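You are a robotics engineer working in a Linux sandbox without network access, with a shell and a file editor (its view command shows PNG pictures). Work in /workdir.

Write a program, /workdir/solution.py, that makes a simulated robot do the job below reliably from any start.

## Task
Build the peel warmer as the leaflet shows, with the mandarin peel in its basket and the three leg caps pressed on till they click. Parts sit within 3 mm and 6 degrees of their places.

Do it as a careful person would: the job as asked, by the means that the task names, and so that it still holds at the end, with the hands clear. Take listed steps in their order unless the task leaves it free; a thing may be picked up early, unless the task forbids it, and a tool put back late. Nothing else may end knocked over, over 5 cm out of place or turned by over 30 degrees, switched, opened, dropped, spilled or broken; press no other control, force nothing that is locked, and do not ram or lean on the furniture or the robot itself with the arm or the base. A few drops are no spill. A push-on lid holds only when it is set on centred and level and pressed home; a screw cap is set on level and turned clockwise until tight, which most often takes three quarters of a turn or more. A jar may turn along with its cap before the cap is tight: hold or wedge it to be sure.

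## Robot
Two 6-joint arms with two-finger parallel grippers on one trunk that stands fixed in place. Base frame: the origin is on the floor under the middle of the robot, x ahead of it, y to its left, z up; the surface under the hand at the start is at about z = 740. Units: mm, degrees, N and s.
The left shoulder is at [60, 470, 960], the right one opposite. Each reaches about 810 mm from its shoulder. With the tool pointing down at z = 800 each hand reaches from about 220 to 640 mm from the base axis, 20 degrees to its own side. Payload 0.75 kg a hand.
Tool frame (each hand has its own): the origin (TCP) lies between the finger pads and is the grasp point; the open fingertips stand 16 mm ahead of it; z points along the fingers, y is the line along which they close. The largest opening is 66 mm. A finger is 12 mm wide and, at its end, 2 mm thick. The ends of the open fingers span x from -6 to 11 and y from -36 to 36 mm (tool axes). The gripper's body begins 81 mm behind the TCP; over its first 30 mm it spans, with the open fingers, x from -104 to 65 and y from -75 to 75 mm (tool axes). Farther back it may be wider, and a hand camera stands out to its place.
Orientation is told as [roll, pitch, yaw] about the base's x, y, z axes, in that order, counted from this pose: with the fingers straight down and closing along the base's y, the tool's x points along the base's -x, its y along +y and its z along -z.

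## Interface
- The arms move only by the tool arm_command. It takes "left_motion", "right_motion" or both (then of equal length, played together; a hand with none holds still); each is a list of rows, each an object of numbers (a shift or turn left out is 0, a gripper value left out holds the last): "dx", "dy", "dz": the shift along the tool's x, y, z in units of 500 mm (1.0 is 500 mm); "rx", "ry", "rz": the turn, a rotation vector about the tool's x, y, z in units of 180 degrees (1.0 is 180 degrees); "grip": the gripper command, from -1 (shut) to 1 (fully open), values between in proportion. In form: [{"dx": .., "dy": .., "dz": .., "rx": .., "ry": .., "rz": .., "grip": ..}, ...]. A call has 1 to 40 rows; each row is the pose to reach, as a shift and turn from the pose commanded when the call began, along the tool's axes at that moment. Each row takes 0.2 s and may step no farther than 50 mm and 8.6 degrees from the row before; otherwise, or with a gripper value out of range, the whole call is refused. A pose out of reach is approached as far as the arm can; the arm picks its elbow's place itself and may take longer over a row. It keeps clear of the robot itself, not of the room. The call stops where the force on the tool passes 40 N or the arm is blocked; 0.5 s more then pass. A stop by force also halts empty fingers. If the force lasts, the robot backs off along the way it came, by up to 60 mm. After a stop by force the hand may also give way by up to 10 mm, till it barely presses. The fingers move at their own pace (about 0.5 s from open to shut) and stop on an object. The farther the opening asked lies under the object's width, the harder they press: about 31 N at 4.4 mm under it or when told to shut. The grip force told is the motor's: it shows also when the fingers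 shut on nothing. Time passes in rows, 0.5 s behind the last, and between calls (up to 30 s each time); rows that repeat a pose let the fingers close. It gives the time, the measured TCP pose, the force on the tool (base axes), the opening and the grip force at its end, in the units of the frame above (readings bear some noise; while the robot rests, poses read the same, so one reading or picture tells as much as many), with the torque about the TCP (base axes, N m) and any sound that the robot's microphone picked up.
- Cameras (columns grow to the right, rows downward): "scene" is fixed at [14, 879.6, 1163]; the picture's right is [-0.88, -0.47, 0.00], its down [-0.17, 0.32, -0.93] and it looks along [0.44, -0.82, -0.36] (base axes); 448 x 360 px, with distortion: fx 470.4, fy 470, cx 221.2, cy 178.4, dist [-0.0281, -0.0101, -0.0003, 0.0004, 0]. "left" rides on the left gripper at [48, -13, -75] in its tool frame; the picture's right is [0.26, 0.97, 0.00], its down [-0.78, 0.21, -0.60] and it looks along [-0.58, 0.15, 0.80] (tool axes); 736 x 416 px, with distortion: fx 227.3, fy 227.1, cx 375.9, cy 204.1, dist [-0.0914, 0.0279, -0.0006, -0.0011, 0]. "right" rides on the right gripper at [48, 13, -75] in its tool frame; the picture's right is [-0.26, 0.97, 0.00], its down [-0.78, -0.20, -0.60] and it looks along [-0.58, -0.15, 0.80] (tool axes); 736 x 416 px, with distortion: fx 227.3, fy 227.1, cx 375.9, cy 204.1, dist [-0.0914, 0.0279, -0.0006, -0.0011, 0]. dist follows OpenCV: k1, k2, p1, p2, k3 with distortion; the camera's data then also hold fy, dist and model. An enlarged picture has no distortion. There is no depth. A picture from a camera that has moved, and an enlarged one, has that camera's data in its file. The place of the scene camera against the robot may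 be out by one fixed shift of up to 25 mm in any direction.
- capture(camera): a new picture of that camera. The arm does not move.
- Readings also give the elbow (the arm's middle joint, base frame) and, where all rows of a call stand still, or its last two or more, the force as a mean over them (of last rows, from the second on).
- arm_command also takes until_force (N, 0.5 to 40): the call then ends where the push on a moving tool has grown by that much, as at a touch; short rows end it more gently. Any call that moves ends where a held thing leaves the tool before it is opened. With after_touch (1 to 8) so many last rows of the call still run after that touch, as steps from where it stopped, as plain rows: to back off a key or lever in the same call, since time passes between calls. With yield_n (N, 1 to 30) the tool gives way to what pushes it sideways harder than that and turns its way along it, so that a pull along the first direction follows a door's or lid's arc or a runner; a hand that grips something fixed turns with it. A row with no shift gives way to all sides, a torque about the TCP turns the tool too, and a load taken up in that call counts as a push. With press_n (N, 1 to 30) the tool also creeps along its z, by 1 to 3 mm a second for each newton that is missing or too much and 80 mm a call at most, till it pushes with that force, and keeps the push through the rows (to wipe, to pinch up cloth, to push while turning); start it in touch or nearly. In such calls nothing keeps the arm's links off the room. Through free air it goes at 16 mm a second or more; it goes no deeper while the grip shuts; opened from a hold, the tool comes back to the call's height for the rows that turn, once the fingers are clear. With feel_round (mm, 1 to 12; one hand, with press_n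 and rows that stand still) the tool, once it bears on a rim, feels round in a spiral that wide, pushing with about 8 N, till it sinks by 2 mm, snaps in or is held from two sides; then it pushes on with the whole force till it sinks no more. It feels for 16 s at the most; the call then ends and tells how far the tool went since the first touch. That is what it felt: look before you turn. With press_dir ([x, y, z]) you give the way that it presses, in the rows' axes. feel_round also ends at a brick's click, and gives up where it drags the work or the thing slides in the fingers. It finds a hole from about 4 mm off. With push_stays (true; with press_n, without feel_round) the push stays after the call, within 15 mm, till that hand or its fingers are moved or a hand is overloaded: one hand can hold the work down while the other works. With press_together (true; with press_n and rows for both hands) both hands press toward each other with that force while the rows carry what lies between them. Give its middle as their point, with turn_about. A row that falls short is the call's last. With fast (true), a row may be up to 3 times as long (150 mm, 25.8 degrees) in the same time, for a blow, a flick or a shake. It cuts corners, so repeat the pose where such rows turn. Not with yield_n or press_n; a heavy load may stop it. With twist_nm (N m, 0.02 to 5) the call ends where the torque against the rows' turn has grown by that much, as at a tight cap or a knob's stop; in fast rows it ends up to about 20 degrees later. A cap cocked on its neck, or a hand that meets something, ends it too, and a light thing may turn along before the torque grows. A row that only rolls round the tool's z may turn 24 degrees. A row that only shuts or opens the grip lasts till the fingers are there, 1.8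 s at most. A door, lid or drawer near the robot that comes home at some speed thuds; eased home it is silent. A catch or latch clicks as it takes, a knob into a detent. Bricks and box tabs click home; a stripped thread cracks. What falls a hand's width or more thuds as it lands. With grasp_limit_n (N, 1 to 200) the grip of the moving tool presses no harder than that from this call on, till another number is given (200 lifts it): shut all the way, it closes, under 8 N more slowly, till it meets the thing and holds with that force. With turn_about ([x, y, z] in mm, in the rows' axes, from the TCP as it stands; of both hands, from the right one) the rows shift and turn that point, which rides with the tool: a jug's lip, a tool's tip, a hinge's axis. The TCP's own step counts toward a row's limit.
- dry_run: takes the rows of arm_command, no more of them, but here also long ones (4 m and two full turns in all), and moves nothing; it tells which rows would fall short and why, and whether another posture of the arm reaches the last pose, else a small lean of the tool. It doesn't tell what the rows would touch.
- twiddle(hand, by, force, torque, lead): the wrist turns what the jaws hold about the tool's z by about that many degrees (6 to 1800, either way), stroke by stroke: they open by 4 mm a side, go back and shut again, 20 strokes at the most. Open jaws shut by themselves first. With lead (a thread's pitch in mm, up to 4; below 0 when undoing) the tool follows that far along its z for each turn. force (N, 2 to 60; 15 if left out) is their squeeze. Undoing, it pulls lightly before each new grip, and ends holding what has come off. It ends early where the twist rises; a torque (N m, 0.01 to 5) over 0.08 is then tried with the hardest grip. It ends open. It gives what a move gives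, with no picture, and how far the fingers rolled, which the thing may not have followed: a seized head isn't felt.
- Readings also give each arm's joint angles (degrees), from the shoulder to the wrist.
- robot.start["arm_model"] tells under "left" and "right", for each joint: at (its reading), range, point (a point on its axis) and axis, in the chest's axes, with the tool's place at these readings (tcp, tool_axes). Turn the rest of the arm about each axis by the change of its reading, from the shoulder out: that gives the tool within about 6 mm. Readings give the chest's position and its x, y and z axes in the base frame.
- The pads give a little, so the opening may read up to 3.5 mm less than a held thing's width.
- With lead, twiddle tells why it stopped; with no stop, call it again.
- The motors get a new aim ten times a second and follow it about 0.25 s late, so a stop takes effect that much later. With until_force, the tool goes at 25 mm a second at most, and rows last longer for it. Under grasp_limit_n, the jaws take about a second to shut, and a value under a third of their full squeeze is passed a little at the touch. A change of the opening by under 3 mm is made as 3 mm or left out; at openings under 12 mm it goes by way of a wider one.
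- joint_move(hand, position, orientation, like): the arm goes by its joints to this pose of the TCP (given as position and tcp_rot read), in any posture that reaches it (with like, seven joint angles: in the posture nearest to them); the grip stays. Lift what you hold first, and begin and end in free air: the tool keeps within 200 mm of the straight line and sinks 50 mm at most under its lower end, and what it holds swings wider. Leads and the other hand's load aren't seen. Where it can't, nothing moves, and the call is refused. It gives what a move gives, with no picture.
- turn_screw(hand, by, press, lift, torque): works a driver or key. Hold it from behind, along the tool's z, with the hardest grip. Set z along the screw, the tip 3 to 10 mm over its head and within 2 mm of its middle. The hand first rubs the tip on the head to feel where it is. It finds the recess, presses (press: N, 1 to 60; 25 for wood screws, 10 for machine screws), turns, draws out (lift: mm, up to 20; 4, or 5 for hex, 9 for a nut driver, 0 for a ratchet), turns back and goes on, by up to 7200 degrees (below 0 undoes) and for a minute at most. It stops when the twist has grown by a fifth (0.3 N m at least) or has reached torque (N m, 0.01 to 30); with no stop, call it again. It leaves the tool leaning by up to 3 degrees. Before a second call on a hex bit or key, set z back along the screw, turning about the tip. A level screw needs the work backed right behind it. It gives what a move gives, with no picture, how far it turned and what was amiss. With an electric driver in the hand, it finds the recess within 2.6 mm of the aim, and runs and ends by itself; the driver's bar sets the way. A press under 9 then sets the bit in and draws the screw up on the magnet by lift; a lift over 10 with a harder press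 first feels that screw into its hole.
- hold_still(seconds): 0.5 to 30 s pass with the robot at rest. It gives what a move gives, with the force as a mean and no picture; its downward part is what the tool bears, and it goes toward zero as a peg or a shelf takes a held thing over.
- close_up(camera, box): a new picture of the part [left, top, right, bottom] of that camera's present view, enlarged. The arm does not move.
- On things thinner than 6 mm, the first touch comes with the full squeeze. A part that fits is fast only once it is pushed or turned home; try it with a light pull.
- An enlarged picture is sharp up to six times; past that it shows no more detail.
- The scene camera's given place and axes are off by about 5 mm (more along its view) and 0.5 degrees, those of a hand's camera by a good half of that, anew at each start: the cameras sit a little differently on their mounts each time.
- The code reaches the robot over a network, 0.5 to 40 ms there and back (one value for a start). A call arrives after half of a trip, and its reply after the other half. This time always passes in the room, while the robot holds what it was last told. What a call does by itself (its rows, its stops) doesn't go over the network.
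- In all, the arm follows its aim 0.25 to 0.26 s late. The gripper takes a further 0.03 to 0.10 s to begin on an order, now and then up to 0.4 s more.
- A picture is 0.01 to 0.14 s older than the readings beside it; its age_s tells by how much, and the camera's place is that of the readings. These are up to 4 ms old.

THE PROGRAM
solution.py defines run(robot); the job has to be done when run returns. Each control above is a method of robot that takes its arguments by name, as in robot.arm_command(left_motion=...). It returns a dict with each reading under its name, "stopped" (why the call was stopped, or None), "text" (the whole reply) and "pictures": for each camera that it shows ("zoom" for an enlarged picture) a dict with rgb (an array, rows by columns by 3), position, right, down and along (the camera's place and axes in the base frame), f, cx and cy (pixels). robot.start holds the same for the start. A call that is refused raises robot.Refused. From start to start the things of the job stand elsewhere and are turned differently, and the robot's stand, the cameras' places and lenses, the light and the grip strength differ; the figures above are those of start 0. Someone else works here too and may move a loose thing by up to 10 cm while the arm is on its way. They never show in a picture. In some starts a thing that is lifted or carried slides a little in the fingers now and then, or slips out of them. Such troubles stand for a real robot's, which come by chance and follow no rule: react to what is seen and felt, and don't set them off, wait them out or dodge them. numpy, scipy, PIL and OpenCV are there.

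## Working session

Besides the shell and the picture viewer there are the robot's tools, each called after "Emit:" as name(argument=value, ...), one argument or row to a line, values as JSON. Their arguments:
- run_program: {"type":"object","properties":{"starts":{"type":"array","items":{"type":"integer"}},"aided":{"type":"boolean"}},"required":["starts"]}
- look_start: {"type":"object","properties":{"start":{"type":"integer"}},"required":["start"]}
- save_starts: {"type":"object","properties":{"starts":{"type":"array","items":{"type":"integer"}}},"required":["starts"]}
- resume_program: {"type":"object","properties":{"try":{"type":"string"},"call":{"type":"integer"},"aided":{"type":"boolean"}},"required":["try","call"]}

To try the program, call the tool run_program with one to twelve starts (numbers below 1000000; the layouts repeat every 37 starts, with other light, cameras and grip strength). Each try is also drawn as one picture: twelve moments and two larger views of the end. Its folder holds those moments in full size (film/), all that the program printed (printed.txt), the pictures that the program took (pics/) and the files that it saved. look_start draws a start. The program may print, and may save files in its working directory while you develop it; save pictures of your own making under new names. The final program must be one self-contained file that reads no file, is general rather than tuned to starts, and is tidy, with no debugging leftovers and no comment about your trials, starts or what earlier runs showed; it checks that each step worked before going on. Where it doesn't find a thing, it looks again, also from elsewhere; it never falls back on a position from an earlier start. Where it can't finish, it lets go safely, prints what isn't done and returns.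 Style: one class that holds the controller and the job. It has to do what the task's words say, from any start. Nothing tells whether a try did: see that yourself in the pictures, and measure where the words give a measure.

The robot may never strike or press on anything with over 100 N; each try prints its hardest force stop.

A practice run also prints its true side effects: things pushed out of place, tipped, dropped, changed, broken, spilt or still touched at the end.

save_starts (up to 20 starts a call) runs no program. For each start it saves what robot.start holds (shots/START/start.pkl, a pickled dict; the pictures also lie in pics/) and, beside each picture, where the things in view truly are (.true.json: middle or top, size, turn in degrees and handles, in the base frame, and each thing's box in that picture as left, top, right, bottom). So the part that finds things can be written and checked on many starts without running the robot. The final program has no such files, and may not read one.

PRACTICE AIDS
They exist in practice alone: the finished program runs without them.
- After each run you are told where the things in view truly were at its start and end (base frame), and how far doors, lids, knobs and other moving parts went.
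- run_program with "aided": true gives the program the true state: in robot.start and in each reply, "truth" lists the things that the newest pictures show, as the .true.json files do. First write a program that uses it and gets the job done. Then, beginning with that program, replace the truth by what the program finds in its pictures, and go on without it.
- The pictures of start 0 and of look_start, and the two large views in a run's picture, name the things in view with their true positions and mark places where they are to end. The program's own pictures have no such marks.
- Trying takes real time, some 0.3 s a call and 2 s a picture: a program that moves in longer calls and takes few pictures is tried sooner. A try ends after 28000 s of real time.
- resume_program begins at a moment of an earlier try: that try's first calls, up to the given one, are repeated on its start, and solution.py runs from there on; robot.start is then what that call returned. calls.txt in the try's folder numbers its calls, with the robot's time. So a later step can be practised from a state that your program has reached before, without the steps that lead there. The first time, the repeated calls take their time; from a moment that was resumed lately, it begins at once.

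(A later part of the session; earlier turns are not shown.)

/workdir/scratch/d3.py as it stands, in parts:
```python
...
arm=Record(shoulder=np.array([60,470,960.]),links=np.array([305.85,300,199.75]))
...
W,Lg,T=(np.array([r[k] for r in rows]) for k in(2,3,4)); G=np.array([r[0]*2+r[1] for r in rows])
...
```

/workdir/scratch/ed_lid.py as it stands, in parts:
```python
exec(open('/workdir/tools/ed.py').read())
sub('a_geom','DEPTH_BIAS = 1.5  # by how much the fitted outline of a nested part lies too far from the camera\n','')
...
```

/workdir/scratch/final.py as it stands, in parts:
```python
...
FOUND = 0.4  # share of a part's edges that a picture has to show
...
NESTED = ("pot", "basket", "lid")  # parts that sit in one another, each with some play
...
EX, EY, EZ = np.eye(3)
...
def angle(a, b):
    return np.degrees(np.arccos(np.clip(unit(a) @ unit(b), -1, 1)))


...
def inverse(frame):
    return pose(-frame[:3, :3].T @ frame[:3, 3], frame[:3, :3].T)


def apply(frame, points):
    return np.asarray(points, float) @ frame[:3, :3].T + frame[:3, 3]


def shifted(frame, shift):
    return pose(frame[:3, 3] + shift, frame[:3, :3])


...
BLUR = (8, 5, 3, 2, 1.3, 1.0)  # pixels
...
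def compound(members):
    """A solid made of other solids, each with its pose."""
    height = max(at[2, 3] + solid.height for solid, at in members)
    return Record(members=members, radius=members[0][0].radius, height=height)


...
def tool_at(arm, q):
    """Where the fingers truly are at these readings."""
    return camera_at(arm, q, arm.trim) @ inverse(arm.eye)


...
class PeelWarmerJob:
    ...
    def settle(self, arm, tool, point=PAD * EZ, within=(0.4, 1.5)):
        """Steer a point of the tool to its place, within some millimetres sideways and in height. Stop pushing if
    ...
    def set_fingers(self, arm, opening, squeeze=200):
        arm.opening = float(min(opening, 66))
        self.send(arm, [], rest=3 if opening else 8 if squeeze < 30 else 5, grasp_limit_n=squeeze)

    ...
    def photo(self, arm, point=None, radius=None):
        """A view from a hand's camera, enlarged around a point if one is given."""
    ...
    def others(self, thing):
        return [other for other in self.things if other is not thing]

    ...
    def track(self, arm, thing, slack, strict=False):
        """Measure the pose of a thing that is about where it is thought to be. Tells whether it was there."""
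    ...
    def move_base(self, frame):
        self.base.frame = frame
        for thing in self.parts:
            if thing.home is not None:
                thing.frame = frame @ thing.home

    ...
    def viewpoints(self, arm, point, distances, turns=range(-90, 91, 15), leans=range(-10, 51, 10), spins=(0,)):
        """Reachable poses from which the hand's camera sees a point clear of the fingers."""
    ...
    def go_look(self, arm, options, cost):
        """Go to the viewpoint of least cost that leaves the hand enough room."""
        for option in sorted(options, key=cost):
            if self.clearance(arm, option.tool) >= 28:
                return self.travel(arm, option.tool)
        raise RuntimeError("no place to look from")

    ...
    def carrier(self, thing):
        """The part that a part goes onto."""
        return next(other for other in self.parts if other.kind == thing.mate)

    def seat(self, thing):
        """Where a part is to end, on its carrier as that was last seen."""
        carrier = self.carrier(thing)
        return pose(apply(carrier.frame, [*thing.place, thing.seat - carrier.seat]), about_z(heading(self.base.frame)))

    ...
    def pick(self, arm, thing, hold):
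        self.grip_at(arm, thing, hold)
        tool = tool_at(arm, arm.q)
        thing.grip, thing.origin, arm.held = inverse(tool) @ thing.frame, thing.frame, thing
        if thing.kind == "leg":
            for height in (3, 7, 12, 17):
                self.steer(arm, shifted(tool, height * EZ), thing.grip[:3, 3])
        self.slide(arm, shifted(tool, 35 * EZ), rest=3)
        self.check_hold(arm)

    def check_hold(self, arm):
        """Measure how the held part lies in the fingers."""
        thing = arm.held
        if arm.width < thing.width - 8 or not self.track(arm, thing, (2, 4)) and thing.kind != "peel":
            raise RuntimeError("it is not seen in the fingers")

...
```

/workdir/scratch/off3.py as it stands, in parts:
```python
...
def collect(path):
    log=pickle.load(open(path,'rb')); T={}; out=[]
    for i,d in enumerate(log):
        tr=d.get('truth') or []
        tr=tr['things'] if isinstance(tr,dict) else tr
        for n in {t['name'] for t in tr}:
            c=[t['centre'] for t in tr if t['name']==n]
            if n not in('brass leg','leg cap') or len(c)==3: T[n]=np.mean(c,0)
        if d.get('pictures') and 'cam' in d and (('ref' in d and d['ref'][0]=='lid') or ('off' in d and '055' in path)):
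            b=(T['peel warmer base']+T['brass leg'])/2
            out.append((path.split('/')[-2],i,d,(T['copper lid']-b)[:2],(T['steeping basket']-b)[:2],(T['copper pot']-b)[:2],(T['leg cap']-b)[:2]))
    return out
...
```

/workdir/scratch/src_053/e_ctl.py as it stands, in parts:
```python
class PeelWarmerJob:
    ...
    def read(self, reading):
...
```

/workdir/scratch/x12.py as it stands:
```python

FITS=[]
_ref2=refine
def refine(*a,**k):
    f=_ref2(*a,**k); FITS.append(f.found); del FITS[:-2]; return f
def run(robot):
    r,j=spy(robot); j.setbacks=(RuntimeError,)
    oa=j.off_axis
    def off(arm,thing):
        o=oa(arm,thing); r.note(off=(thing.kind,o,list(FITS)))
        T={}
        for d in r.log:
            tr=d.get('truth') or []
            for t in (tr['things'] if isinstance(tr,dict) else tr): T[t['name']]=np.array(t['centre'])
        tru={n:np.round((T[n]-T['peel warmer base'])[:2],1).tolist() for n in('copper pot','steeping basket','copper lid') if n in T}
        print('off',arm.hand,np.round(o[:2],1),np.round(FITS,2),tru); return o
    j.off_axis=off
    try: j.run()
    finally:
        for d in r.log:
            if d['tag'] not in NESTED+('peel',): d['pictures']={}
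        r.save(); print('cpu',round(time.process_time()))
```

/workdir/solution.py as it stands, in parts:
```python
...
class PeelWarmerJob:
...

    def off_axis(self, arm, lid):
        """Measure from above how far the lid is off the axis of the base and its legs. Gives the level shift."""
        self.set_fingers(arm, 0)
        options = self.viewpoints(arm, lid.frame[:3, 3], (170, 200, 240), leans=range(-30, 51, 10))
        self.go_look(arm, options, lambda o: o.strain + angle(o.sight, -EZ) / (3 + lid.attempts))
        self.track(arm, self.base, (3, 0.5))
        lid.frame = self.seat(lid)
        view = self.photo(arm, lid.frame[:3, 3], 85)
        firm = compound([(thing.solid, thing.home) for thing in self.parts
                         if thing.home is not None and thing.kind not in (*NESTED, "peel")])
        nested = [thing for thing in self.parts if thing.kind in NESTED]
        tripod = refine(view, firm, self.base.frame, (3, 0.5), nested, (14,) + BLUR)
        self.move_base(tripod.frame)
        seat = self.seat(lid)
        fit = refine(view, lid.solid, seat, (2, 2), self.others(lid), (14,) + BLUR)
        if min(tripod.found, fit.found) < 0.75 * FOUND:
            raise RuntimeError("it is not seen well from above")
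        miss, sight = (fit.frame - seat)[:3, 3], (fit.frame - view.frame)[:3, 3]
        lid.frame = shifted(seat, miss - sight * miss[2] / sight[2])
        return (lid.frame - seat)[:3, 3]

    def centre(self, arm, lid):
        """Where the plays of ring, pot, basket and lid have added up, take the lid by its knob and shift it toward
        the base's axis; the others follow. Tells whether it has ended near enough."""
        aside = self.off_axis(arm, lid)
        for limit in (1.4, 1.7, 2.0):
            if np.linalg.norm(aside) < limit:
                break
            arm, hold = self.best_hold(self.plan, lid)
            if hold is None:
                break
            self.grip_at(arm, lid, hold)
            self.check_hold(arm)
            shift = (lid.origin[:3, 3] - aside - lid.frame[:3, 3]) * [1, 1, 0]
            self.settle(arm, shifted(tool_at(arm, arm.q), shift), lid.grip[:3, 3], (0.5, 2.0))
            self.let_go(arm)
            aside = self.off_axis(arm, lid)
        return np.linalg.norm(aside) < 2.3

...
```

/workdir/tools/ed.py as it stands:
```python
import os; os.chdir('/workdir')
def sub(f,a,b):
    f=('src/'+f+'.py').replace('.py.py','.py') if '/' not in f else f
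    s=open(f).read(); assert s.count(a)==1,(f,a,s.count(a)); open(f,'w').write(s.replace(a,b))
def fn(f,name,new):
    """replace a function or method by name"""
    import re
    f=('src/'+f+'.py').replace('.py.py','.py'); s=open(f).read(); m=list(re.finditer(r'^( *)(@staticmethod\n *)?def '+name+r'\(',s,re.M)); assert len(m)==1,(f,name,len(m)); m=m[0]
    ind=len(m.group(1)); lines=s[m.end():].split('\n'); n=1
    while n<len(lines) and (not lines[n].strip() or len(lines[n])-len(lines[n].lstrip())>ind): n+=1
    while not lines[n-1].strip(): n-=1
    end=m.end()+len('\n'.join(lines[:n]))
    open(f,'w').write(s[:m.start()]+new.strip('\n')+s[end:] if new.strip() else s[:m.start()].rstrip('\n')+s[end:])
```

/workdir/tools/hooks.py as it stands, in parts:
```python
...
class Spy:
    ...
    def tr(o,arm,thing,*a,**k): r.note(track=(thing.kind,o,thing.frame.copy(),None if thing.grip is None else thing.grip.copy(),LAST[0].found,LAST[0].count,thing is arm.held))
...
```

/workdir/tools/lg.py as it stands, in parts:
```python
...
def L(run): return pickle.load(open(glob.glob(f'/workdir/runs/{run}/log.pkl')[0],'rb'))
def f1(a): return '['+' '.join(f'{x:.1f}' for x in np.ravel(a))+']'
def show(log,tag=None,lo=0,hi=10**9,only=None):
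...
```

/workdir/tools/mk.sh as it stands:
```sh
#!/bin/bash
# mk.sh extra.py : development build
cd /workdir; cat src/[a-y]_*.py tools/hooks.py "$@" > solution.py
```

```bash
cd /workdir && python3 - <<'EOF'
exec(open('/workdir/tools/lg.py').read())
for run in('055_start78','055_start98','055_start83'):
    log=L(run); ii=[i for i,d in enumerate(log) if 'off' in d]; print(run,ii); T={}
    for i in range(ii[0],ii[1]+1):
        d=log[i]; tr=d.get('truth') or []
        for t in (tr['things'] if isinstance(tr,dict) else tr): T[t['name']]=t['centre']
        if 'track' in d or 'steer' in d or 'off' in d:
            show(log,lo=i,hi=i)
            if d.get('pictures'): print('       true',T['copper lid'][:2],T['steeping basket'][:2],T['copper pot'][:2], f1(d['tool'][:3,1]))
EOF
```

```text
055_start78 [832, 857]
832 0 close centre
       true [533.0, 15.0] [533.0, 15.0] [534.0, 16.0] [0.7 0.7 0.0]
835 0 close centre/grip_at/track lid True [537.0 11.8 878.8] ax[-0.1 0.1] f0.60 n179
       true [533.0, 15.0] [533.0, 15.0] [534.0, 16.0] [0.3 1.0 -0.0]
837 0 close centre/grip_at/track lid True [536.5 11.7 878.9] ax[-0.0 0.2] f0.62 n182
       true [533.0, 15.0] [533.0, 15.0] [534.0, 16.0] [0.3 1.0 -0.0]
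838 971 arm_c centre/grip_at/steer miss[-0.2 -0.9 -0.3] tz917.3 F[-7.5 8.8 -0.1]
839 972 arm_c centre/grip_at/steer miss[-0.3 0.4 0.7] tz911.2 F[-6.6 6.8 0.8]
840 973 arm_c centre/grip_at/steer miss[-0.6 -2.1 0.1] tz907.4 F[-4.7 5.8 1.8]
841 974 arm_c grip_at/settle/steer miss[0.8 1.0 -0.2] tz905.9 F[-8.0 10.4 -0.8]
842 975 arm_c grip_at/settle/steer miss[0.9 0.9 -0.2] tz905.9 F[-7.8 9.7 -0.7]
843 976 arm_c grip_at/settle/steer miss[0.2 0.0 0.1] tz905.9 F[-8.0 8.6 -1.3]
845 0 close centre/track lid True [534.8 12.9 879.4] ax[1.3 -1.2] f0.55 n143 grip[18.4 0.6 30.0] gax[-37.8 -1.2 -43.1]
       true [533.0, 15.0] [533.0, 15.0] [534.0, 16.0] [0.3 1.0 -0.0]
846 979 arm_c centre/settle/steer miss[-1.7 -0.6 0.2] tz879.4 F[-9.6 9.2 0.4]
847 980 arm_c centre/settle/steer miss[-0.6 -0.7 0.1] tz879.4 F[-6.6 6.9 2.1]
848 981 arm_c centre/settle/steer miss[0.4 -0.9 0.4] tz879.4 F[-5.8 4.8 1.6]
849 982 arm_c centre/settle/steer miss[0.2 -0.1 0.4] tz879.4 F[-9.1 9.1 -1.0]
852 985 arm_c centre/let_go/steer miss[-0.5 1.3 -2.7] tz911.0 F[-7.9 8.4 -1.0]
856 0 close centre/track base True [537.4 12.1 738.7] ax[0.1 -0.0] f0.60 n429
       true [536.0, 14.0] [535.0, 15.0] [535.0, 15.0] [0.7 0.7 -0.0]
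857 0 close centre
       true [536.0, 14.0] [535.0, 15.0] [535.0, 15.0] [0.7 0.7 -0.0]
055_start98 [945, 972]
945 0 close centre
       true [470.0, 61.0] [470.0, 60.0] [470.0, 60.0] [-0.8 0.6 0.0]
949 0 close centre/grip_at/track lid True [475.6 57.4 878.6] ax[-0.2 0.2] f0.59 n186
       true [470.0, 61.0] [470.0, 60.0] [470.0, 60.0] [0.9 0.4 -0.0]
951 0 close centre/grip_at/track lid True [475.3 57.6 879.2] ax[-0.3 0.4] f0.62 n179
       true [470.0, 61.0] [470.0, 60.0] [470.0, 60.0] [0.9 0.4 0.0]
952 1064 arm_c centre/grip_at/steer miss[-0.4 -0.9 0.1] tz920.2 F[0.8 -0.7 3.4]
953 1065 arm_c centre/grip_at/steer miss[-0.4 1.0 -1.0] tz912.7 F[-0.5 0.0 2.7]
954 1066 arm_c centre/grip_at/steer miss[-0.6 0.4 -3.4] tz908.0 F[2.4 -1.7 1.9]
955 1067 arm_c grip_at/settle/steer miss[1.2 -1.4 2.2] tz906.2 F[-7.2 6.3 -1.5]
956 1068 arm_c grip_at/settle/steer miss[1.5 -0.6 2.0] tz906.2 F[-3.2 2.6 0.6]
957 1069 arm_c grip_at/settle/steer miss[0.2 0.6 1.1] tz906.2 F[-3.0 2.4 1.1]
958 1070 arm_c grip_at/settle/steer miss[0.1 0.9 -0.4] tz906.2 F[-4.0 3.9 0.3]
960 0 close centre/track lid True [475.4 57.7 879.5] ax[-0.1 -0.2] f0.59 n110 grip[8.3 0.1 36.2] gax[-19.8 0.1 -53.8]
       true [470.0, 61.0] [470.0, 60.0] [470.0, 60.0] [0.9 0.4 0.0]
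961 1072 arm_c centre/settle/steer miss[0.7 1.5 -0.2] tz879.5 F[-3.4 3.9 0.5]
962 1073 arm_c centre/settle/steer miss[0.3 0.4 -0.1] tz879.5 F[-5.8 6.9 0.7]
963 1074 arm_c centre/settle/steer miss[0.3 0.5 0.1] tz879.5 F[-6.8 8.1 -0.1]
964 1075 arm_c centre/settle/steer miss[0.2 0.3 0.0] tz879.5 F[-1.9 2.2 2.3]
967 1078 arm_c centre/let_go/steer miss[0.1 -0.2 -1.1] tz911.7 F[-8.3 8.4 -0.9]
971 0 close centre/track base True [474.6 57.5 738.7] ax[-0.1 -0.2] f0.67 n205
       true [468.0, 59.0] [469.0, 59.0] [470.0, 60.0] [0.9 0.5 -0.0]
972 0 close centre
       true [468.0, 59.0] [469.0, 59.0] [470.0, 60.0] [0.9 0.5 -0.0]
055_start83 [1003, 1027]
1003 0 close centre
       true [475.0, 13.0] [474.0, 12.0] [475.0, 12.0] [-0.8 0.7 0.0]
1006 0 close centre/grip_at/track lid True [478.4 9.5 880.6] ax[0.1 -0.3] f0.64 n169
       true [475.0, 13.0] [474.0, 12.0] [475.0, 12.0] [-0.8 0.6 0.0]
1008 0 close centre/grip_at/track lid True [478.3 9.1 880.4] ax[-0.1 -0.3] f0.63 n172
       true [475.0, 13.0] [474.0, 12.0] [475.0, 12.0] [-0.8 0.6 0.0]
1009 1104 arm_c centre/grip_at/steer miss[0.2 0.7 0.6] tz920.3 F[-6.5 -7.7 -0.7]
1010 1106 arm_c centre/grip_at/steer miss[-0.4 -0.7 0.4] tz913.4 F[-5.7 -5.9 0.8]
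1011 1107 arm_c centre/grip_at/steer miss[0.4 0.1 -0.6] tz909.1 F[-8.4 -9.0 -1.0]
1012 1108 arm_c grip_at/settle/steer miss[0.2 -0.3 0.3] tz907.4 F[-5.0 -5.1 1.0]
1014 0 close centre/track lid True [479.2 9.6 880.8] ax[-0.3 -0.5] f0.39 n169 grip[13.8 -0.4 34.6] gax[-28.7 0.2 -49.6]
       true [475.0, 13.0] [476.0, 12.0] [475.0, 12.0] [-0.8 0.6 0.0]
1015 1110 arm_c centre/settle/steer miss[0.4 0.8 -0.2] tz880.8 F[-5.2 -4.8 0.3]
1016 1112 arm_c centre/settle/steer miss[0.3 0.7 -0.2] tz880.8 F[-4.4 -5.2 0.3]
1017 1112 arm_c centre/settle/steer miss[0.3 0.6 -0.2] tz880.8 F[6.0 5.6 4.9]
1018 1113 arm_c centre/settle/steer miss[-0.9 -0.7 -0.4] tz880.8 F[-3.1 -4.0 1.0]
1019 1114 arm_c centre/settle/steer miss[0.3 0.0 0.1] tz880.8 F[-1.1 -1.0 1.0]
1022 1117 arm_c centre/let_go/steer miss[-1.3 -0.9 -3.3] tz913.3 F[-5.9 -6.3 -1.3]
1026 0 close centre/track base True [478.4 7.9 739.9] ax[-0.4 -0.3] f0.57 n420
       true [475.0, 11.0] [474.0, 11.0] [475.0, 12.0] [-0.8 0.7 -0.0]
1027 0 close centre
       true [475.0, 11.0] [474.0, 11.0] [475.0, 12.0] [-0.8 0.7 -0.0]
```

```bash
cd /workdir && python3 - <<'EOF'
exec(open('/workdir/tools/ed.py').read())
fn('g_act','off_axis','''
    def off_axis(self, arm, lid):
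        """Measure from above the mean shift of basket and lid from the axis of the base and its legs."""
        self.set_fingers(arm, 0)
        options = self.viewpoints(arm, lid.frame[:3, 3], (170, 200, 240), leans=range(-30, 51, 10))
        self.go_look(arm, options, lambda o: o.strain + angle(o.sight, -EZ) / (3 + lid.attempts))
        self.track(arm, self.base, (3, 0.5))
        lid.frame = self.seat(lid)
        view = self.photo(arm, lid.frame[:3, 3], 85)
        firm = compound([(thing.solid, thing.home) for thing in self.parts
                         if thing.home is not None and thing.kind not in (*NESTED, "peel")])
        nested = [thing for thing in self.parts if thing.kind in NESTED]
        tripod = refine(view, firm, self.base.frame, (3, 0.5), nested, (14,) + BLUR)
        self.move_base(tripod.frame)
        lid.frame, shifts = self.seat(lid), []
        for thing in (self.carrier(lid), lid):
            fit = refine(view, thing.solid, thing.frame, (2, 2), self.others(thing), (14,) + BLUR)
            if min(tripod.found, fit.found) < 0.75 * FOUND:
                raise RuntimeError("it is not seen well from above")
            top, place = (apply(frame, thing.solid.height * EZ) for frame in (fit.frame, thing.frame))
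            sight = top - view.frame[:3, 3]
            shifts.append(top - place - sight * (top - place)[2] / sight[2])
        lid.frame = shifted(lid.frame, shifts[1])
        return np.mean(shifts, axis=0)
''')
sub('g_act','''            self.check_hold(arm)
            shift = (lid.origin[:3, 3] - aside - lid.frame[:3, 3]) * [1, 1, 0]
            self.settle(arm, shifted(tool_at(arm, arm.q), shift), lid.grip[:3, 3], (0.5, 2.0))
''','''            lid.grip[1, 3] = 0  # the fingers draw the knob to their middle
            self.settle(arm, shifted(lid.origin, -aside) @ inverse(lid.grip), lid.grip[:3, 3], (0.5, 2.0))
''')
sub('g_act','for limit in (1.4, 1.7, 2.0):','for limit in (1.2, 1.4, 1.7):')
sub('g_act','return np.linalg.norm(aside) < 2.3','return np.linalg.norm(aside) < 2.1')
s=open('scratch/x12.py').read().replace('del FITS[:-2]','del FITS[:-3]').replace("(T[n]-T['peel warmer base'])","(T[n]-(T['peel warmer base']+T['brass leg'])/2)")
s=s.replace("""            for t in (tr['things'] if isinstance(tr,dict) else tr): T[t['name']]=np.array(t['centre'])
""","""            tr=tr['things'] if isinstance(tr,dict) else tr
            for n in {t['name'] for t in tr}:
                c=[t['centre'] for t in tr if t['name']==n]
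                if n!='brass leg' or len(c)==3: T[n]=np.mean(c,0)
""")
open('scratch/x12.py','w').write(s)
EOF
python3 tools/final.py scratch/solution_056.py && bash tools/mk.sh scratch/x12.py && python3 -c "import ast;ast.parse(open('/workdir/solution.py').read())"; cat scratch/x12.py
```

```text
1945 lines

FITS=[]
_ref2=refine
def refine(*a,**k):
    f=_ref2(*a,**k); FITS.append(f.found); del FITS[:-3]; return f
def run(robot):
    r,j=spy(robot); j.setbacks=(RuntimeError,)
    oa=j.off_axis
    def off(arm,thing):
        o=oa(arm,thing); r.note(off=(thing.kind,o,list(FITS)))
        T={}
        for d in r.log:
            tr=d.get('truth') or []
            tr=tr['things'] if isinstance(tr,dict) else tr
            for n in {t['name'] for t in tr}:
                c=[t['centre'] for t in tr if t['name']==n]
                if n!='brass leg' or len(c)==3: T[n]=np.mean(c,0)
        tru={n:np.round((T[n]-(T['peel warmer base']+T['brass leg'])/2)[:2],1).tolist() for n in('copper pot','steeping basket','copper lid') if n in T}
        print('off',arm.hand,np.round(o[:2],1),np.round(FITS,2),tru); return o
    j.off_axis=off
    try: j.run()
    finally:
        for d in r.log:
            if d['tag'] not in NESTED+('peel',): d['pictures']={}
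        r.save(); print('cpu',round(time.process_time()))
```

Emit:
run_program(
  starts=[98,78,83,100,101,102,103,104],
  aided=true,
)

```text
start 98: the program ran to its end; ended at 1164 s after 990 calls; force stops 0; side effects: none; picture: runs/056_start98/film.png
truly, at the start (base frame, mm): peel warmer base middle [471.0, 60.0, 755.0], turned -96.0 degrees; tealight holder middle [304.0, 177.0, 754.0], turned -143.0 degrees; tealight middle [356.0, 303.0, 756.0], turned -15.0 degrees; glass chimney middle [306.0, 438.0, 774.0], turned -81.0 degrees; brass leg middle [415.0, 215.0, 807.0], turned -90.0 degrees; brass leg middle [480.0, 215.0, 807.0], turned -90.0 degrees; brass leg middle [545.0, 215.0, 807.0], turned -90.0 degrees; pot ring middle [489.0, 375.0, 759.0], turned -90.0 degrees; copper pot middle [512.0, -110.0, 776.0], turned -89.0 degrees; steeping basket middle [533.0, -317.0, 772.0], turned 28.0 degrees; mandarin peel middle [321.0, -130.0, 758.0], turned -48.0 degrees; copper lid middle [410.0, -184.0, 764.0], turned -89.0 degrees; leg cap middle [348.0, -323.0, 757.0], turned -64.0 degrees; leg cap middle [423.0, -73.0, 757.0], turned 52.0 degrees; leg cap middle [335.0, -62.0, 757.0], turned 135.0 degrees; peel warmer parts board middle [438.0, -204.0, 744.0], turned -89.0 degrees
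truly, at the end (base frame, mm): peel warmer base middle [471.0, 60.0, 755.0], turned -96.0 degrees; tealight holder middle [471.0, 60.0, 758.0], turned -175.0 degrees; tealight middle [471.0, 59.0, 767.0], turned 50.0 degrees; glass chimney middle [470.0, 60.0, 778.0], turned -40.0 degrees; brass leg middle [532.0, 53.0, 811.0], turned 168.0 degrees; brass leg middle [434.0, 10.0, 811.0], turned -119.0 degrees; brass leg middle [446.0, 116.0, 811.0], turned -107.0 degrees; pot ring middle [480.0, 60.0, 856.0], turned -96.0 degrees; copper pot middle [470.0, 61.0, 850.0], turned -12.0 degrees; steeping basket middle [470.0, 60.0, 866.0], turned 157.0 degrees; copper lid middle [471.0, 60.0, 897.0], turned -155.0 degrees; leg cap middle [446.0, 116.0, 869.0], turned 61.0 degrees; leg cap middle [434.0, 10.0, 869.0], turned 81.0 degrees; leg cap middle [532.0, 53.0, 869.0], turned 152.0 degrees; peel warmer parts board middle [435.0, 330.0, 753.0], turned -90.0 degrees; peel warmer parts board middle [438.0, -204.0, 744.0], turned -89.0 degrees
tealight holder: stopped in row 8 (left hand): the held thing left the tool; the commanded pose is now the measured one
tealight holder: stopped in row 5 (left hand): the held thing left the tool; the commanded pose is now the measured one
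copper lid: stopped in row 6 (right hand): the held thing left the tool; the commanded pose is now the measured one
off right [-1.5  0.5] [0.53 0.84 0.54] {'copper pot': [-0.7, 2.0], 'steeping basket': [-0.7, 1.0], 'copper lid': [-1.7, 1.0]}
off left [-0.5 -0. ] [0.55 0.83 0.55] {'copper pot': [-0.8, 1.2], 'steeping basket': [-0.8, 0.2], 'copper lid': [0.2, 0.2]}
The peel warmer is built.
cpu 148

start 78: the program ran to its end; ended at 1071 s after 938 calls; force stops 0; side effects: none; picture: runs/056_start78/film.png
truly, at the start (base frame, mm): peel warmer base middle [535.0, 15.0, 755.0], turned -90.0 degrees; tealight holder middle [333.0, 160.0, 752.0], turned 123.0 degrees; tealight middle [395.0, 410.0, 756.0], turned -6.0 degrees; glass chimney middle [410.0, 258.0, 774.0], turned 87.0 degrees; brass leg middle [465.0, 177.0, 807.0], turned -87.0 degrees; brass leg middle [530.0, 180.0, 807.0], turned -87.0 degrees; brass leg middle [595.0, 184.0, 807.0], turned -87.0 degrees; pot ring middle [532.0, 341.0, 759.0], turned -87.0 degrees; copper pot middle [578.0, -224.0, 776.0], turned 88.0 degrees; steeping basket middle [557.0, -366.0, 772.0], turned 77.0 degrees; mandarin peel middle [383.0, -394.0, 758.0], turned 147.0 degrees; copper lid middle [367.0, -126.0, 764.0], turned -78.0 degrees; leg cap middle [446.0, -88.0, 749.0], turned -90.0 degrees; leg cap middle [432.0, -334.0, 757.0], turned -52.0 degrees; leg cap middle [362.0, -204.0, 757.0], turned 68.0 degrees; peel warmer parts board middle [476.0, -270.0, 744.0], turned -93.0 degrees
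truly, at the end (base frame, mm): peel warmer base middle [535.0, 15.0, 755.0], turned -90.0 degrees; tealight holder middle [535.0, 14.0, 758.0], turned -94.0 degrees; tealight middle [535.0, 14.0, 767.0], turned 40.0 degrees; glass chimney middle [535.0, 14.0, 778.0], turned 159.0 degrees; brass leg middle [597.0, 15.0, 811.0], turned -172.0 degrees; brass leg middle [504.0, -39.0, 811.0], turned -165.0 degrees; brass leg middle [504.0, 69.0, 811.0], turned -101.0 degrees; pot ring middle [530.0, 7.0, 856.0], turned 150.0 degrees; copper pot middle [535.0, 16.0, 850.0], turned -176.0 degrees; steeping basket middle [535.0, 15.0, 866.0], turned -176.0 degrees; copper lid middle [534.0, 15.0, 897.0], turned -78.0 degrees; leg cap middle [504.0, -39.0, 869.0], turned -31.0 degrees; leg cap middle [504.0, 69.0, 869.0], turned 56.0 degrees; leg cap middle [597.0, 15.0, 869.0], turned -5.0 degrees; peel warmer parts board middle [479.0, 293.0, 753.0], turned -87.0 degrees; peel warmer parts board middle [476.0, -270.0, 744.0], turned -93.0 degrees
off left [-0.7  1.3] [0.57 0.89 0.58] {'copper pot': [0.0, 1.0], 'steeping basket': [-1.0, 1.0], 'copper lid': [-1.0, 1.0]}
off left [-0.3  0.5] [0.59 0.89 0.59] {'copper pot': [0.0, 1.0], 'steeping basket': [0.0, 0.0], 'copper lid': [-1.0, 0.0]}
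The peel warmer is built.
cpu 116

start 83: the program ran to its end; ended at 1013 s after 902 calls; force stops 0; side effects: none; picture: runs/056_start83/film.png
truly, at the start (base frame, mm): peel warmer base middle [476.0, 12.0, 755.0], turned -83.0 degrees; tealight holder middle [309.0, 120.0, 753.0], turned 37.0 degrees; tealight middle [293.0, 241.0, 756.0], turned 93.0 degrees; glass chimney middle [303.0, 359.0, 774.0], turned -30.0 degrees; brass leg middle [415.0, 165.0, 807.0], turned -90.0 degrees; brass leg middle [480.0, 165.0, 807.0], turned -90.0 degrees; brass leg middle [545.0, 165.0, 807.0], turned -90.0 degrees; pot ring middle [489.0, 325.0, 759.0], turned -90.0 degrees; copper pot middle [510.0, -158.0, 776.0], turned -90.0 degrees; steeping basket middle [570.0, -323.0, 772.0], turned 13.0 degrees; mandarin peel middle [282.0, -190.0, 755.0], turned 44.0 degrees; copper lid middle [373.0, -164.0, 764.0], turned 98.0 degrees; leg cap middle [361.0, -371.0, 757.0], turned 171.0 degrees; leg cap middle [492.0, -344.0, 757.0], turned -22.0 degrees; leg cap middle [455.0, -284.0, 757.0], turned 15.0 degrees; peel warmer parts board middle [435.0, -250.0, 744.0], turned -90.0 degrees
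truly, at the end (base frame, mm): peel warmer base middle [476.0, 12.0, 755.0], turned -83.0 degrees; tealight holder middle [476.0, 11.0, 758.0], turned 100.0 degrees; tealight middle [477.0, 10.0, 767.0], turned 171.0 degrees; glass chimney middle [476.0, 11.0, 778.0], turned 27.0 degrees; brass leg middle [537.0, 19.0, 811.0], turned 171.0 degrees; brass leg middle [452.0, -46.0, 811.0], turned 160.0 degrees; brass leg middle [438.0, 61.0, 811.0], turned -105.0 degrees; pot ring middle [472.0, 3.0, 856.0], turned 157.0 degrees; copper pot middle [476.0, 12.0, 850.0], turned 3.0 degrees; steeping basket middle [477.0, 12.0, 866.0], turned 141.0 degrees; copper lid middle [477.0, 12.0, 897.0], turned -171.0 degrees; leg cap middle [537.0, 19.0, 869.0], turned -72.0 degrees; leg cap middle [452.0, -46.0, 869.0], turned 9.0 degrees; leg cap middle [438.0, 61.0, 869.0], turned 89.0 degrees; peel warmer parts board middle [435.0, 280.0, 753.0], turned -90.0 degrees; peel warmer parts board middle [435.0, -250.0, 744.0], turned -90.0 degrees
off right [0.7 0.8] [0.63 0.86 0.6 ] {'copper pot': [0.2, 0.3], 'steeping basket': [1.2, 0.3], 'copper lid': [1.2, 0.3]}
The peel warmer is built.
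cpu 114

start 100: the program ran to its end; ended at 1057 s after 953 calls; force stops 0; side effects: none; picture: runs/056_start100/film.png
truly, at the start (base frame, mm): peel warmer base middle [466.0, 64.0, 755.0], turned 96.0 degrees; tealight holder middle [330.0, 429.0, 752.0], turned -170.0 degrees; tealight middle [434.0, 285.0, 756.0], turned -88.0 degrees; glass chimney middle [329.0, 296.0, 772.0], turned 139.0 degrees; brass leg middle [465.0, 215.0, 807.0], turned -90.0 degrees; brass leg middle [530.0, 215.0, 807.0], turned -90.0 degrees; brass leg middle [595.0, 215.0, 807.0], turned -90.0 degrees; pot ring middle [539.0, 375.0, 759.0], turned -90.0 degrees; copper pot middle [577.0, -159.0, 776.0], turned -93.0 degrees; steeping basket middle [617.0, -339.0, 772.0], turned 11.0 degrees; mandarin peel middle [497.0, -364.0, 758.0], turned 55.0 degrees; copper lid middle [351.0, -338.0, 764.0], turned 146.0 degrees; leg cap middle [450.0, -260.0, 757.0], turned -24.0 degrees; leg cap middle [440.0, -327.0, 757.0], turned 180.0 degrees; leg cap middle [455.0, -144.0, 757.0], turned 57.0 degrees; peel warmer parts board middle [481.0, -217.0, 744.0], turned -93.0 degrees
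truly, at the end (base frame, mm): peel warmer base middle [466.0, 64.0, 755.0], turned 96.0 degrees; tealight holder middle [466.0, 64.0, 758.0], turned -72.0 degrees; tealight middle [467.0, 64.0, 767.0], turned -58.0 degrees; glass chimney middle [466.0, 64.0, 778.0], turned -142.0 degrees; brass leg middle [503.0, 14.0, 812.0], turned 157.0 degrees; brass leg middle [491.0, 121.0, 812.0], turned -106.0 degrees; brass leg middle [405.0, 57.0, 812.0], turned -119.0 degrees; pot ring middle [470.0, 73.0, 856.0], turned -24.0 degrees; copper pot middle [467.0, 65.0, 850.0], turned -50.0 degrees; steeping basket middle [467.0, 64.0, 867.0], turned -43.0 degrees; copper lid middle [467.0, 65.0, 898.0], turned 92.0 degrees; leg cap middle [503.0, 14.0, 869.0], turned 79.0 degrees; leg cap middle [491.0, 122.0, 869.0], turned -30.0 degrees; leg cap middle [405.0, 57.0, 869.0], turned 171.0 degrees; peel warmer parts board middle [485.0, 330.0, 753.0], turned -90.0 degrees; peel warmer parts board middle [486.0, -217.0, 744.0], turned -92.0 degrees
off right [0.2 0.3] [0.56 0.88 0.58] {'copper pot': [0.8, 1.0], 'steeping basket': [0.8, 0.0], 'copper lid': [0.8, 1.0]}
The peel warmer is built.
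cpu 127

start 101: the program ran to its end; ended at 1108 s after 966 calls; force stops 0; side effects: none; picture: runs/056_start101/film.png
truly, at the start (base frame, mm): peel warmer base middle [535.0, 15.0, 755.0], turned -90.0 degrees; tealight holder middle [374.0, 115.0, 753.0], turned -103.0 degrees; tealight middle [390.0, 253.0, 756.0], turned -30.0 degrees; glass chimney middle [378.0, 366.0, 774.0], turned -7.0 degrees; brass leg middle [455.0, 162.0, 807.0], turned -88.0 degrees; brass leg middle [520.0, 165.0, 807.0], turned -88.0 degrees; brass leg middle [585.0, 167.0, 807.0], turned -88.0 degrees; pot ring middle [522.0, 325.0, 759.0], turned -88.0 degrees; copper pot middle [562.0, -146.0, 776.0], turned -18.0 degrees; steeping basket middle [584.0, -312.0, 772.0], turned -13.0 degrees; mandarin peel middle [331.0, -311.0, 755.0], turned 101.0 degrees; copper lid middle [420.0, -319.0, 764.0], turned -100.0 degrees; leg cap middle [544.0, -403.0, 757.0], turned 100.0 degrees; leg cap middle [391.0, -104.0, 757.0], turned -45.0 degrees; leg cap middle [457.0, -179.0, 757.0], turned 72.0 degrees; peel warmer parts board middle [470.0, 277.0, 753.0], turned -88.0 degrees
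truly, at the end (base frame, mm): peel warmer base middle [535.0, 15.0, 755.0], turned -90.0 degrees; tealight holder middle [535.0, 15.0, 758.0], turned -39.0 degrees; tealight middle [534.0, 16.0, 767.0], turned -102.0 degrees; glass chimney middle [535.0, 15.0, 778.0], turned -117.0 degrees; brass leg middle [597.0, 15.0, 812.0], turned 180.0 degrees; brass leg middle [504.0, -39.0, 812.0], turned -50.0 degrees; brass leg middle [504.0, 69.0, 811.0], turned -110.0 degrees; pot ring middle [530.0, 7.0, 856.0], turned 150.0 degrees; copper pot middle [536.0, 15.0, 850.0], turned 31.0 degrees; steeping basket middle [536.0, 14.0, 867.0], turned 90.0 degrees; copper lid middle [536.0, 14.0, 898.0], turned 14.0 degrees; leg cap middle [504.0, -39.0, 869.0], turned 112.0 degrees; leg cap middle [597.0, 15.0, 869.0], turned -45.0 degrees; leg cap middle [504.0, 69.0, 869.0], turned 168.0 degrees; peel warmer parts board middle [469.0, 278.0, 753.0], turned -88.0 degrees; peel warmer parts board middle [485.0, -250.0, 744.0], turned -90.0 degrees
tealight holder: stopped in row 7 (left hand): the held thing left the tool; the commanded pose is now the measured one
glass chimney: stopped in row 7 (left hand): the held thing left the tool; the commanded pose is now the measured one
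off right [ 0.7 -1.2] [0.59 0.87 0.56] {'copper pot': [1.0, 0.0], 'steeping basket': [1.0, -1.0], 'copper lid': [1.0, -2.0]}
off left [ 0.5 -0.8] [0.55 0.82 0.53] {'copper pot': [1.0, 0.0], 'steeping basket': [1.0, -1.0], 'copper lid': [1.0, -1.0]}
The peel warmer is built.
cpu 128

start 102: the program ran to its end; ended at 1035 s after 924 calls; force stops 0; side effects: none; picture: runs/056_start102/film.png
truly, at the start (base frame, mm): peel warmer base middle [508.0, -23.0, 755.0], turned -90.0 degrees; tealight holder middle [378.0, 153.0, 754.0], turned -148.0 degrees; tealight middle [347.0, 360.0, 756.0], turned -153.0 degrees; glass chimney middle [385.0, 285.0, 774.0], turned -90.0 degrees; brass leg middle [465.0, 115.0, 807.0], turned -90.0 degrees; brass leg middle [530.0, 115.0, 807.0], turned -90.0 degrees; brass leg middle [595.0, 115.0, 807.0], turned -90.0 degrees; pot ring middle [539.0, 275.0, 759.0], turned -90.0 degrees; copper pot middle [562.0, -227.0, 776.0], turned -91.0 degrees; steeping basket middle [675.0, -395.0, 764.0], turned -23.0 degrees; mandarin peel middle [368.0, -375.0, 758.0], turned 54.0 degrees; copper lid middle [507.0, -420.0, 764.0], turned 146.0 degrees; leg cap middle [369.0, -224.0, 757.0], turned 52.0 degrees; leg cap middle [538.0, -315.0, 757.0], turned 31.0 degrees; leg cap middle [444.0, -268.0, 757.0], turned 98.0 degrees; peel warmer parts board middle [485.0, 230.0, 753.0], turned -90.0 degrees
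truly, at the end (base frame, mm): peel warmer base middle [508.0, -23.0, 755.0], turned -90.0 degrees; tealight holder middle [508.0, -23.0, 758.0], turned 123.0 degrees; tealight middle [508.0, -23.0, 767.0], turned -111.0 degrees; glass chimney middle [508.0, -24.0, 778.0], turned 162.0 degrees; brass leg middle [570.0, -24.0, 812.0], turned -90.0 degrees; brass leg middle [477.0, -77.0, 812.0], turned -174.0 degrees; brass leg middle [478.0, 30.0, 811.0], turned -102.0 degrees; pot ring middle [503.0, -32.0, 856.0], turned 150.0 degrees; copper pot middle [507.0, -24.0, 850.0], turned -138.0 degrees; steeping basket middle [508.0, -24.0, 867.0], turned 40.0 degrees; copper lid middle [508.0, -24.0, 898.0], turned -83.0 degrees; leg cap middle [571.0, -24.0, 869.0], turned 125.0 degrees; leg cap middle [477.0, -78.0, 869.0], turned 7.0 degrees; leg cap middle [478.0, 30.0, 869.0], turned -154.0 degrees; peel warmer parts board middle [486.0, -318.0, 744.0], turned -91.0 degrees; peel warmer parts board middle [484.0, 231.0, 753.0], turned -90.0 degrees
off right [-1.1 -0.9] [0.61 0.91 0.59] {'copper pot': [-1.2, -0.7], 'steeping basket': [-1.2, -0.7], 'copper lid': [-1.2, -1.7]}
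off right [ 0.1 -0.1] [0.6  0.91 0.51] {'copper pot': [-1.2, -0.7], 'steeping basket': [-0.2, -0.7], 'copper lid': [-0.2, -0.7]}
The peel warmer is built.
cpu 130

start 103: the program ran to its end; ended at 1086 s after 954 calls; force stops 0; side effects: none; picture: runs/056_start103/film.png
truly, at the start (base frame, mm): peel warmer base middle [528.0, -87.0, 755.0], turned -84.0 degrees; tealight holder middle [375.0, 185.0, 754.0], turned -176.0 degrees; tealight middle [544.0, 127.0, 756.0], turned 15.0 degrees; glass chimney middle [360.0, 279.0, 774.0], turned -68.0 degrees; brass leg middle [465.0, 78.0, 807.0], turned -91.0 degrees; brass leg middle [530.0, 77.0, 807.0], turned -91.0 degrees; brass leg middle [595.0, 75.0, 807.0], turned -91.0 degrees; pot ring middle [542.0, 236.0, 759.0], turned -91.0 degrees; copper pot middle [576.0, -271.0, 776.0], turned -81.0 degrees; steeping basket middle [591.0, -485.0, 772.0], turned -142.0 degrees; mandarin peel middle [397.0, -488.0, 758.0], turned -123.0 degrees; copper lid middle [396.0, -395.0, 764.0], turned 65.0 degrees; leg cap middle [419.0, -226.0, 757.0], turned 170.0 degrees; leg cap middle [378.0, -176.0, 749.0], turned -7.0 degrees; leg cap middle [512.0, -557.0, 749.0], turned -3.0 degrees; peel warmer parts board middle [487.0, 192.0, 753.0], turned -91.0 degrees
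truly, at the end (base frame, mm): peel warmer base middle [528.0, -87.0, 755.0], turned -84.0 degrees; tealight holder middle [528.0, -87.0, 758.0], turned 94.0 degrees; tealight middle [528.0, -87.0, 767.0], turned 44.0 degrees; glass chimney middle [528.0, -87.0, 778.0], turned -3.0 degrees; brass leg middle [590.0, -80.0, 812.0], turned -107.0 degrees; brass leg middle [503.0, -144.0, 812.0], turned -36.0 degrees; brass leg middle [492.0, -38.0, 811.0], turned -99.0 degrees; pot ring middle [525.0, -96.0, 856.0], turned 156.0 degrees; copper pot middle [529.0, -88.0, 850.0], turned -87.0 degrees; steeping basket middle [529.0, -88.0, 867.0], turned -115.0 degrees; copper lid middle [529.0, -87.0, 898.0], turned -2.0 degrees; leg cap middle [492.0, -38.0, 869.0], turned 103.0 degrees; leg cap middle [590.0, -80.0, 869.0], turned -77.0 degrees; leg cap middle [503.0, -144.0, 869.0], turned 35.0 degrees; peel warmer parts board middle [485.0, -350.0, 744.0], turned -90.0 degrees
leg cap: not seated yet
copper pot: it is not where it was
off right [ 0.8 -0. ] [0.56 0.88 0.65] {'copper pot': [0.8, -0.8], 'steeping basket': [0.8, -0.8], 'copper lid': [0.8, 0.2]}
The peel warmer is built.
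cpu 129

start 104: the program ran to its end; ended at 1019 s after 863 calls; force stops 0; side effects: none; picture: runs/056_start104/film.png
truly, at the start (base frame, mm): peel warmer base middle [466.0, 72.0, 755.0], turned 0.0 degrees; tealight holder middle [284.0, 239.0, 754.0], turned 142.0 degrees; tealight middle [368.0, 290.0, 756.0], turned -27.0 degrees; glass chimney middle [370.0, 414.0, 774.0], turned -26.0 degrees; brass leg middle [407.0, 232.0, 807.0], turned -91.0 degrees; brass leg middle [472.0, 231.0, 807.0], turned -91.0 degrees; brass leg middle [537.0, 229.0, 807.0], turned -91.0 degrees; pot ring middle [485.0, 390.0, 759.0], turned -91.0 degrees; copper pot middle [522.0, -87.0, 776.0], turned -4.0 degrees; steeping basket middle [547.0, -297.0, 772.0], turned -104.0 degrees; mandarin peel middle [400.0, -270.0, 758.0], turned -3.0 degrees; copper lid middle [412.0, -166.0, 764.0], turned -91.0 degrees; leg cap middle [252.0, -200.0, 749.0], turned 106.0 degrees; leg cap middle [375.0, -102.0, 757.0], turned -167.0 degrees; leg cap middle [310.0, -335.0, 757.0], turned 107.0 degrees; peel warmer parts board middle [440.0, -186.0, 744.0], turned -91.0 degrees
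truly, at the end (base frame, mm): peel warmer base middle [466.0, 72.0, 755.0], turned 0.0 degrees; tealight holder middle [466.0, 73.0, 758.0], turned -92.0 degrees; tealight middle [466.0, 73.0, 767.0], turned 99.0 degrees; glass chimney middle [466.0, 72.0, 778.0], turned -129.0 degrees; brass leg middle [520.0, 41.0, 811.0], turned 168.0 degrees; brass leg middle [412.0, 42.0, 811.0], turned -104.0 degrees; brass leg middle [466.0, 135.0, 812.0], turned -110.0 degrees; pot ring middle [458.0, 68.0, 856.0], turned 120.0 degrees; copper pot middle [466.0, 74.0, 850.0], turned -59.0 degrees; steeping basket middle [465.0, 74.0, 867.0], turned -3.0 degrees; copper lid middle [466.0, 73.0, 898.0], turned 11.0 degrees; leg cap middle [466.0, 135.0, 869.0], turned 122.0 degrees; leg cap middle [412.0, 42.0, 869.0], turned -63.0 degrees; leg cap middle [520.0, 41.0, 869.0], turned 167.0 degrees; peel warmer parts board middle [430.0, 347.0, 753.0], turned -91.0 degrees; peel warmer parts board middle [440.0, -186.0, 744.0], turned -91.0 degrees
leg cap: it is not where it was
off right [-1.2  0.2] [0.54 0.86 0.56] {'copper pot': [0.0, 1.7], 'steeping basket': [-1.0, 0.7], 'copper lid': [-1.0, 0.7]}
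off left [-0.7  0.6] [0.58 0.87 0.79] {'copper pot': [0.0, 1.7], 'steeping basket': [-1.0, 1.7], 'copper lid': [0.0, 0.7]}
The peel warmer is built.
cpu 126
```

```bash
cd /workdir && python3 tools/final.py solution.py && cmp solution.py scratch/solution_056.py && rm -rf scratch/src_056 && cp -r src scratch/src_056 && grep -n "open(\|pickle\|truth\|import \|TODO\|debug" solution.py; tail -8 solution.py
```

```text
1945 lines
8:from itertools import product
9:from types import SimpleNamespace as Record
11:import cv2
12:import numpy as np
13:from scipy.ndimage import distance_transform_edt
14:from scipy.optimize import least_squares
15:from scipy.spatial import ConvexHull
16:from scipy.spatial.transform import Rotation
            except self.setbacks as setback:
                print(f"{arm.hand} hand: {setback}")
        missing = [thing.name for thing in self.parts if thing.home is None]
        print("Not fitted: " + ", ".join(missing) if missing else "The peel warmer is built.")


def run(robot):
    PeelWarmerJob(robot).run()
```

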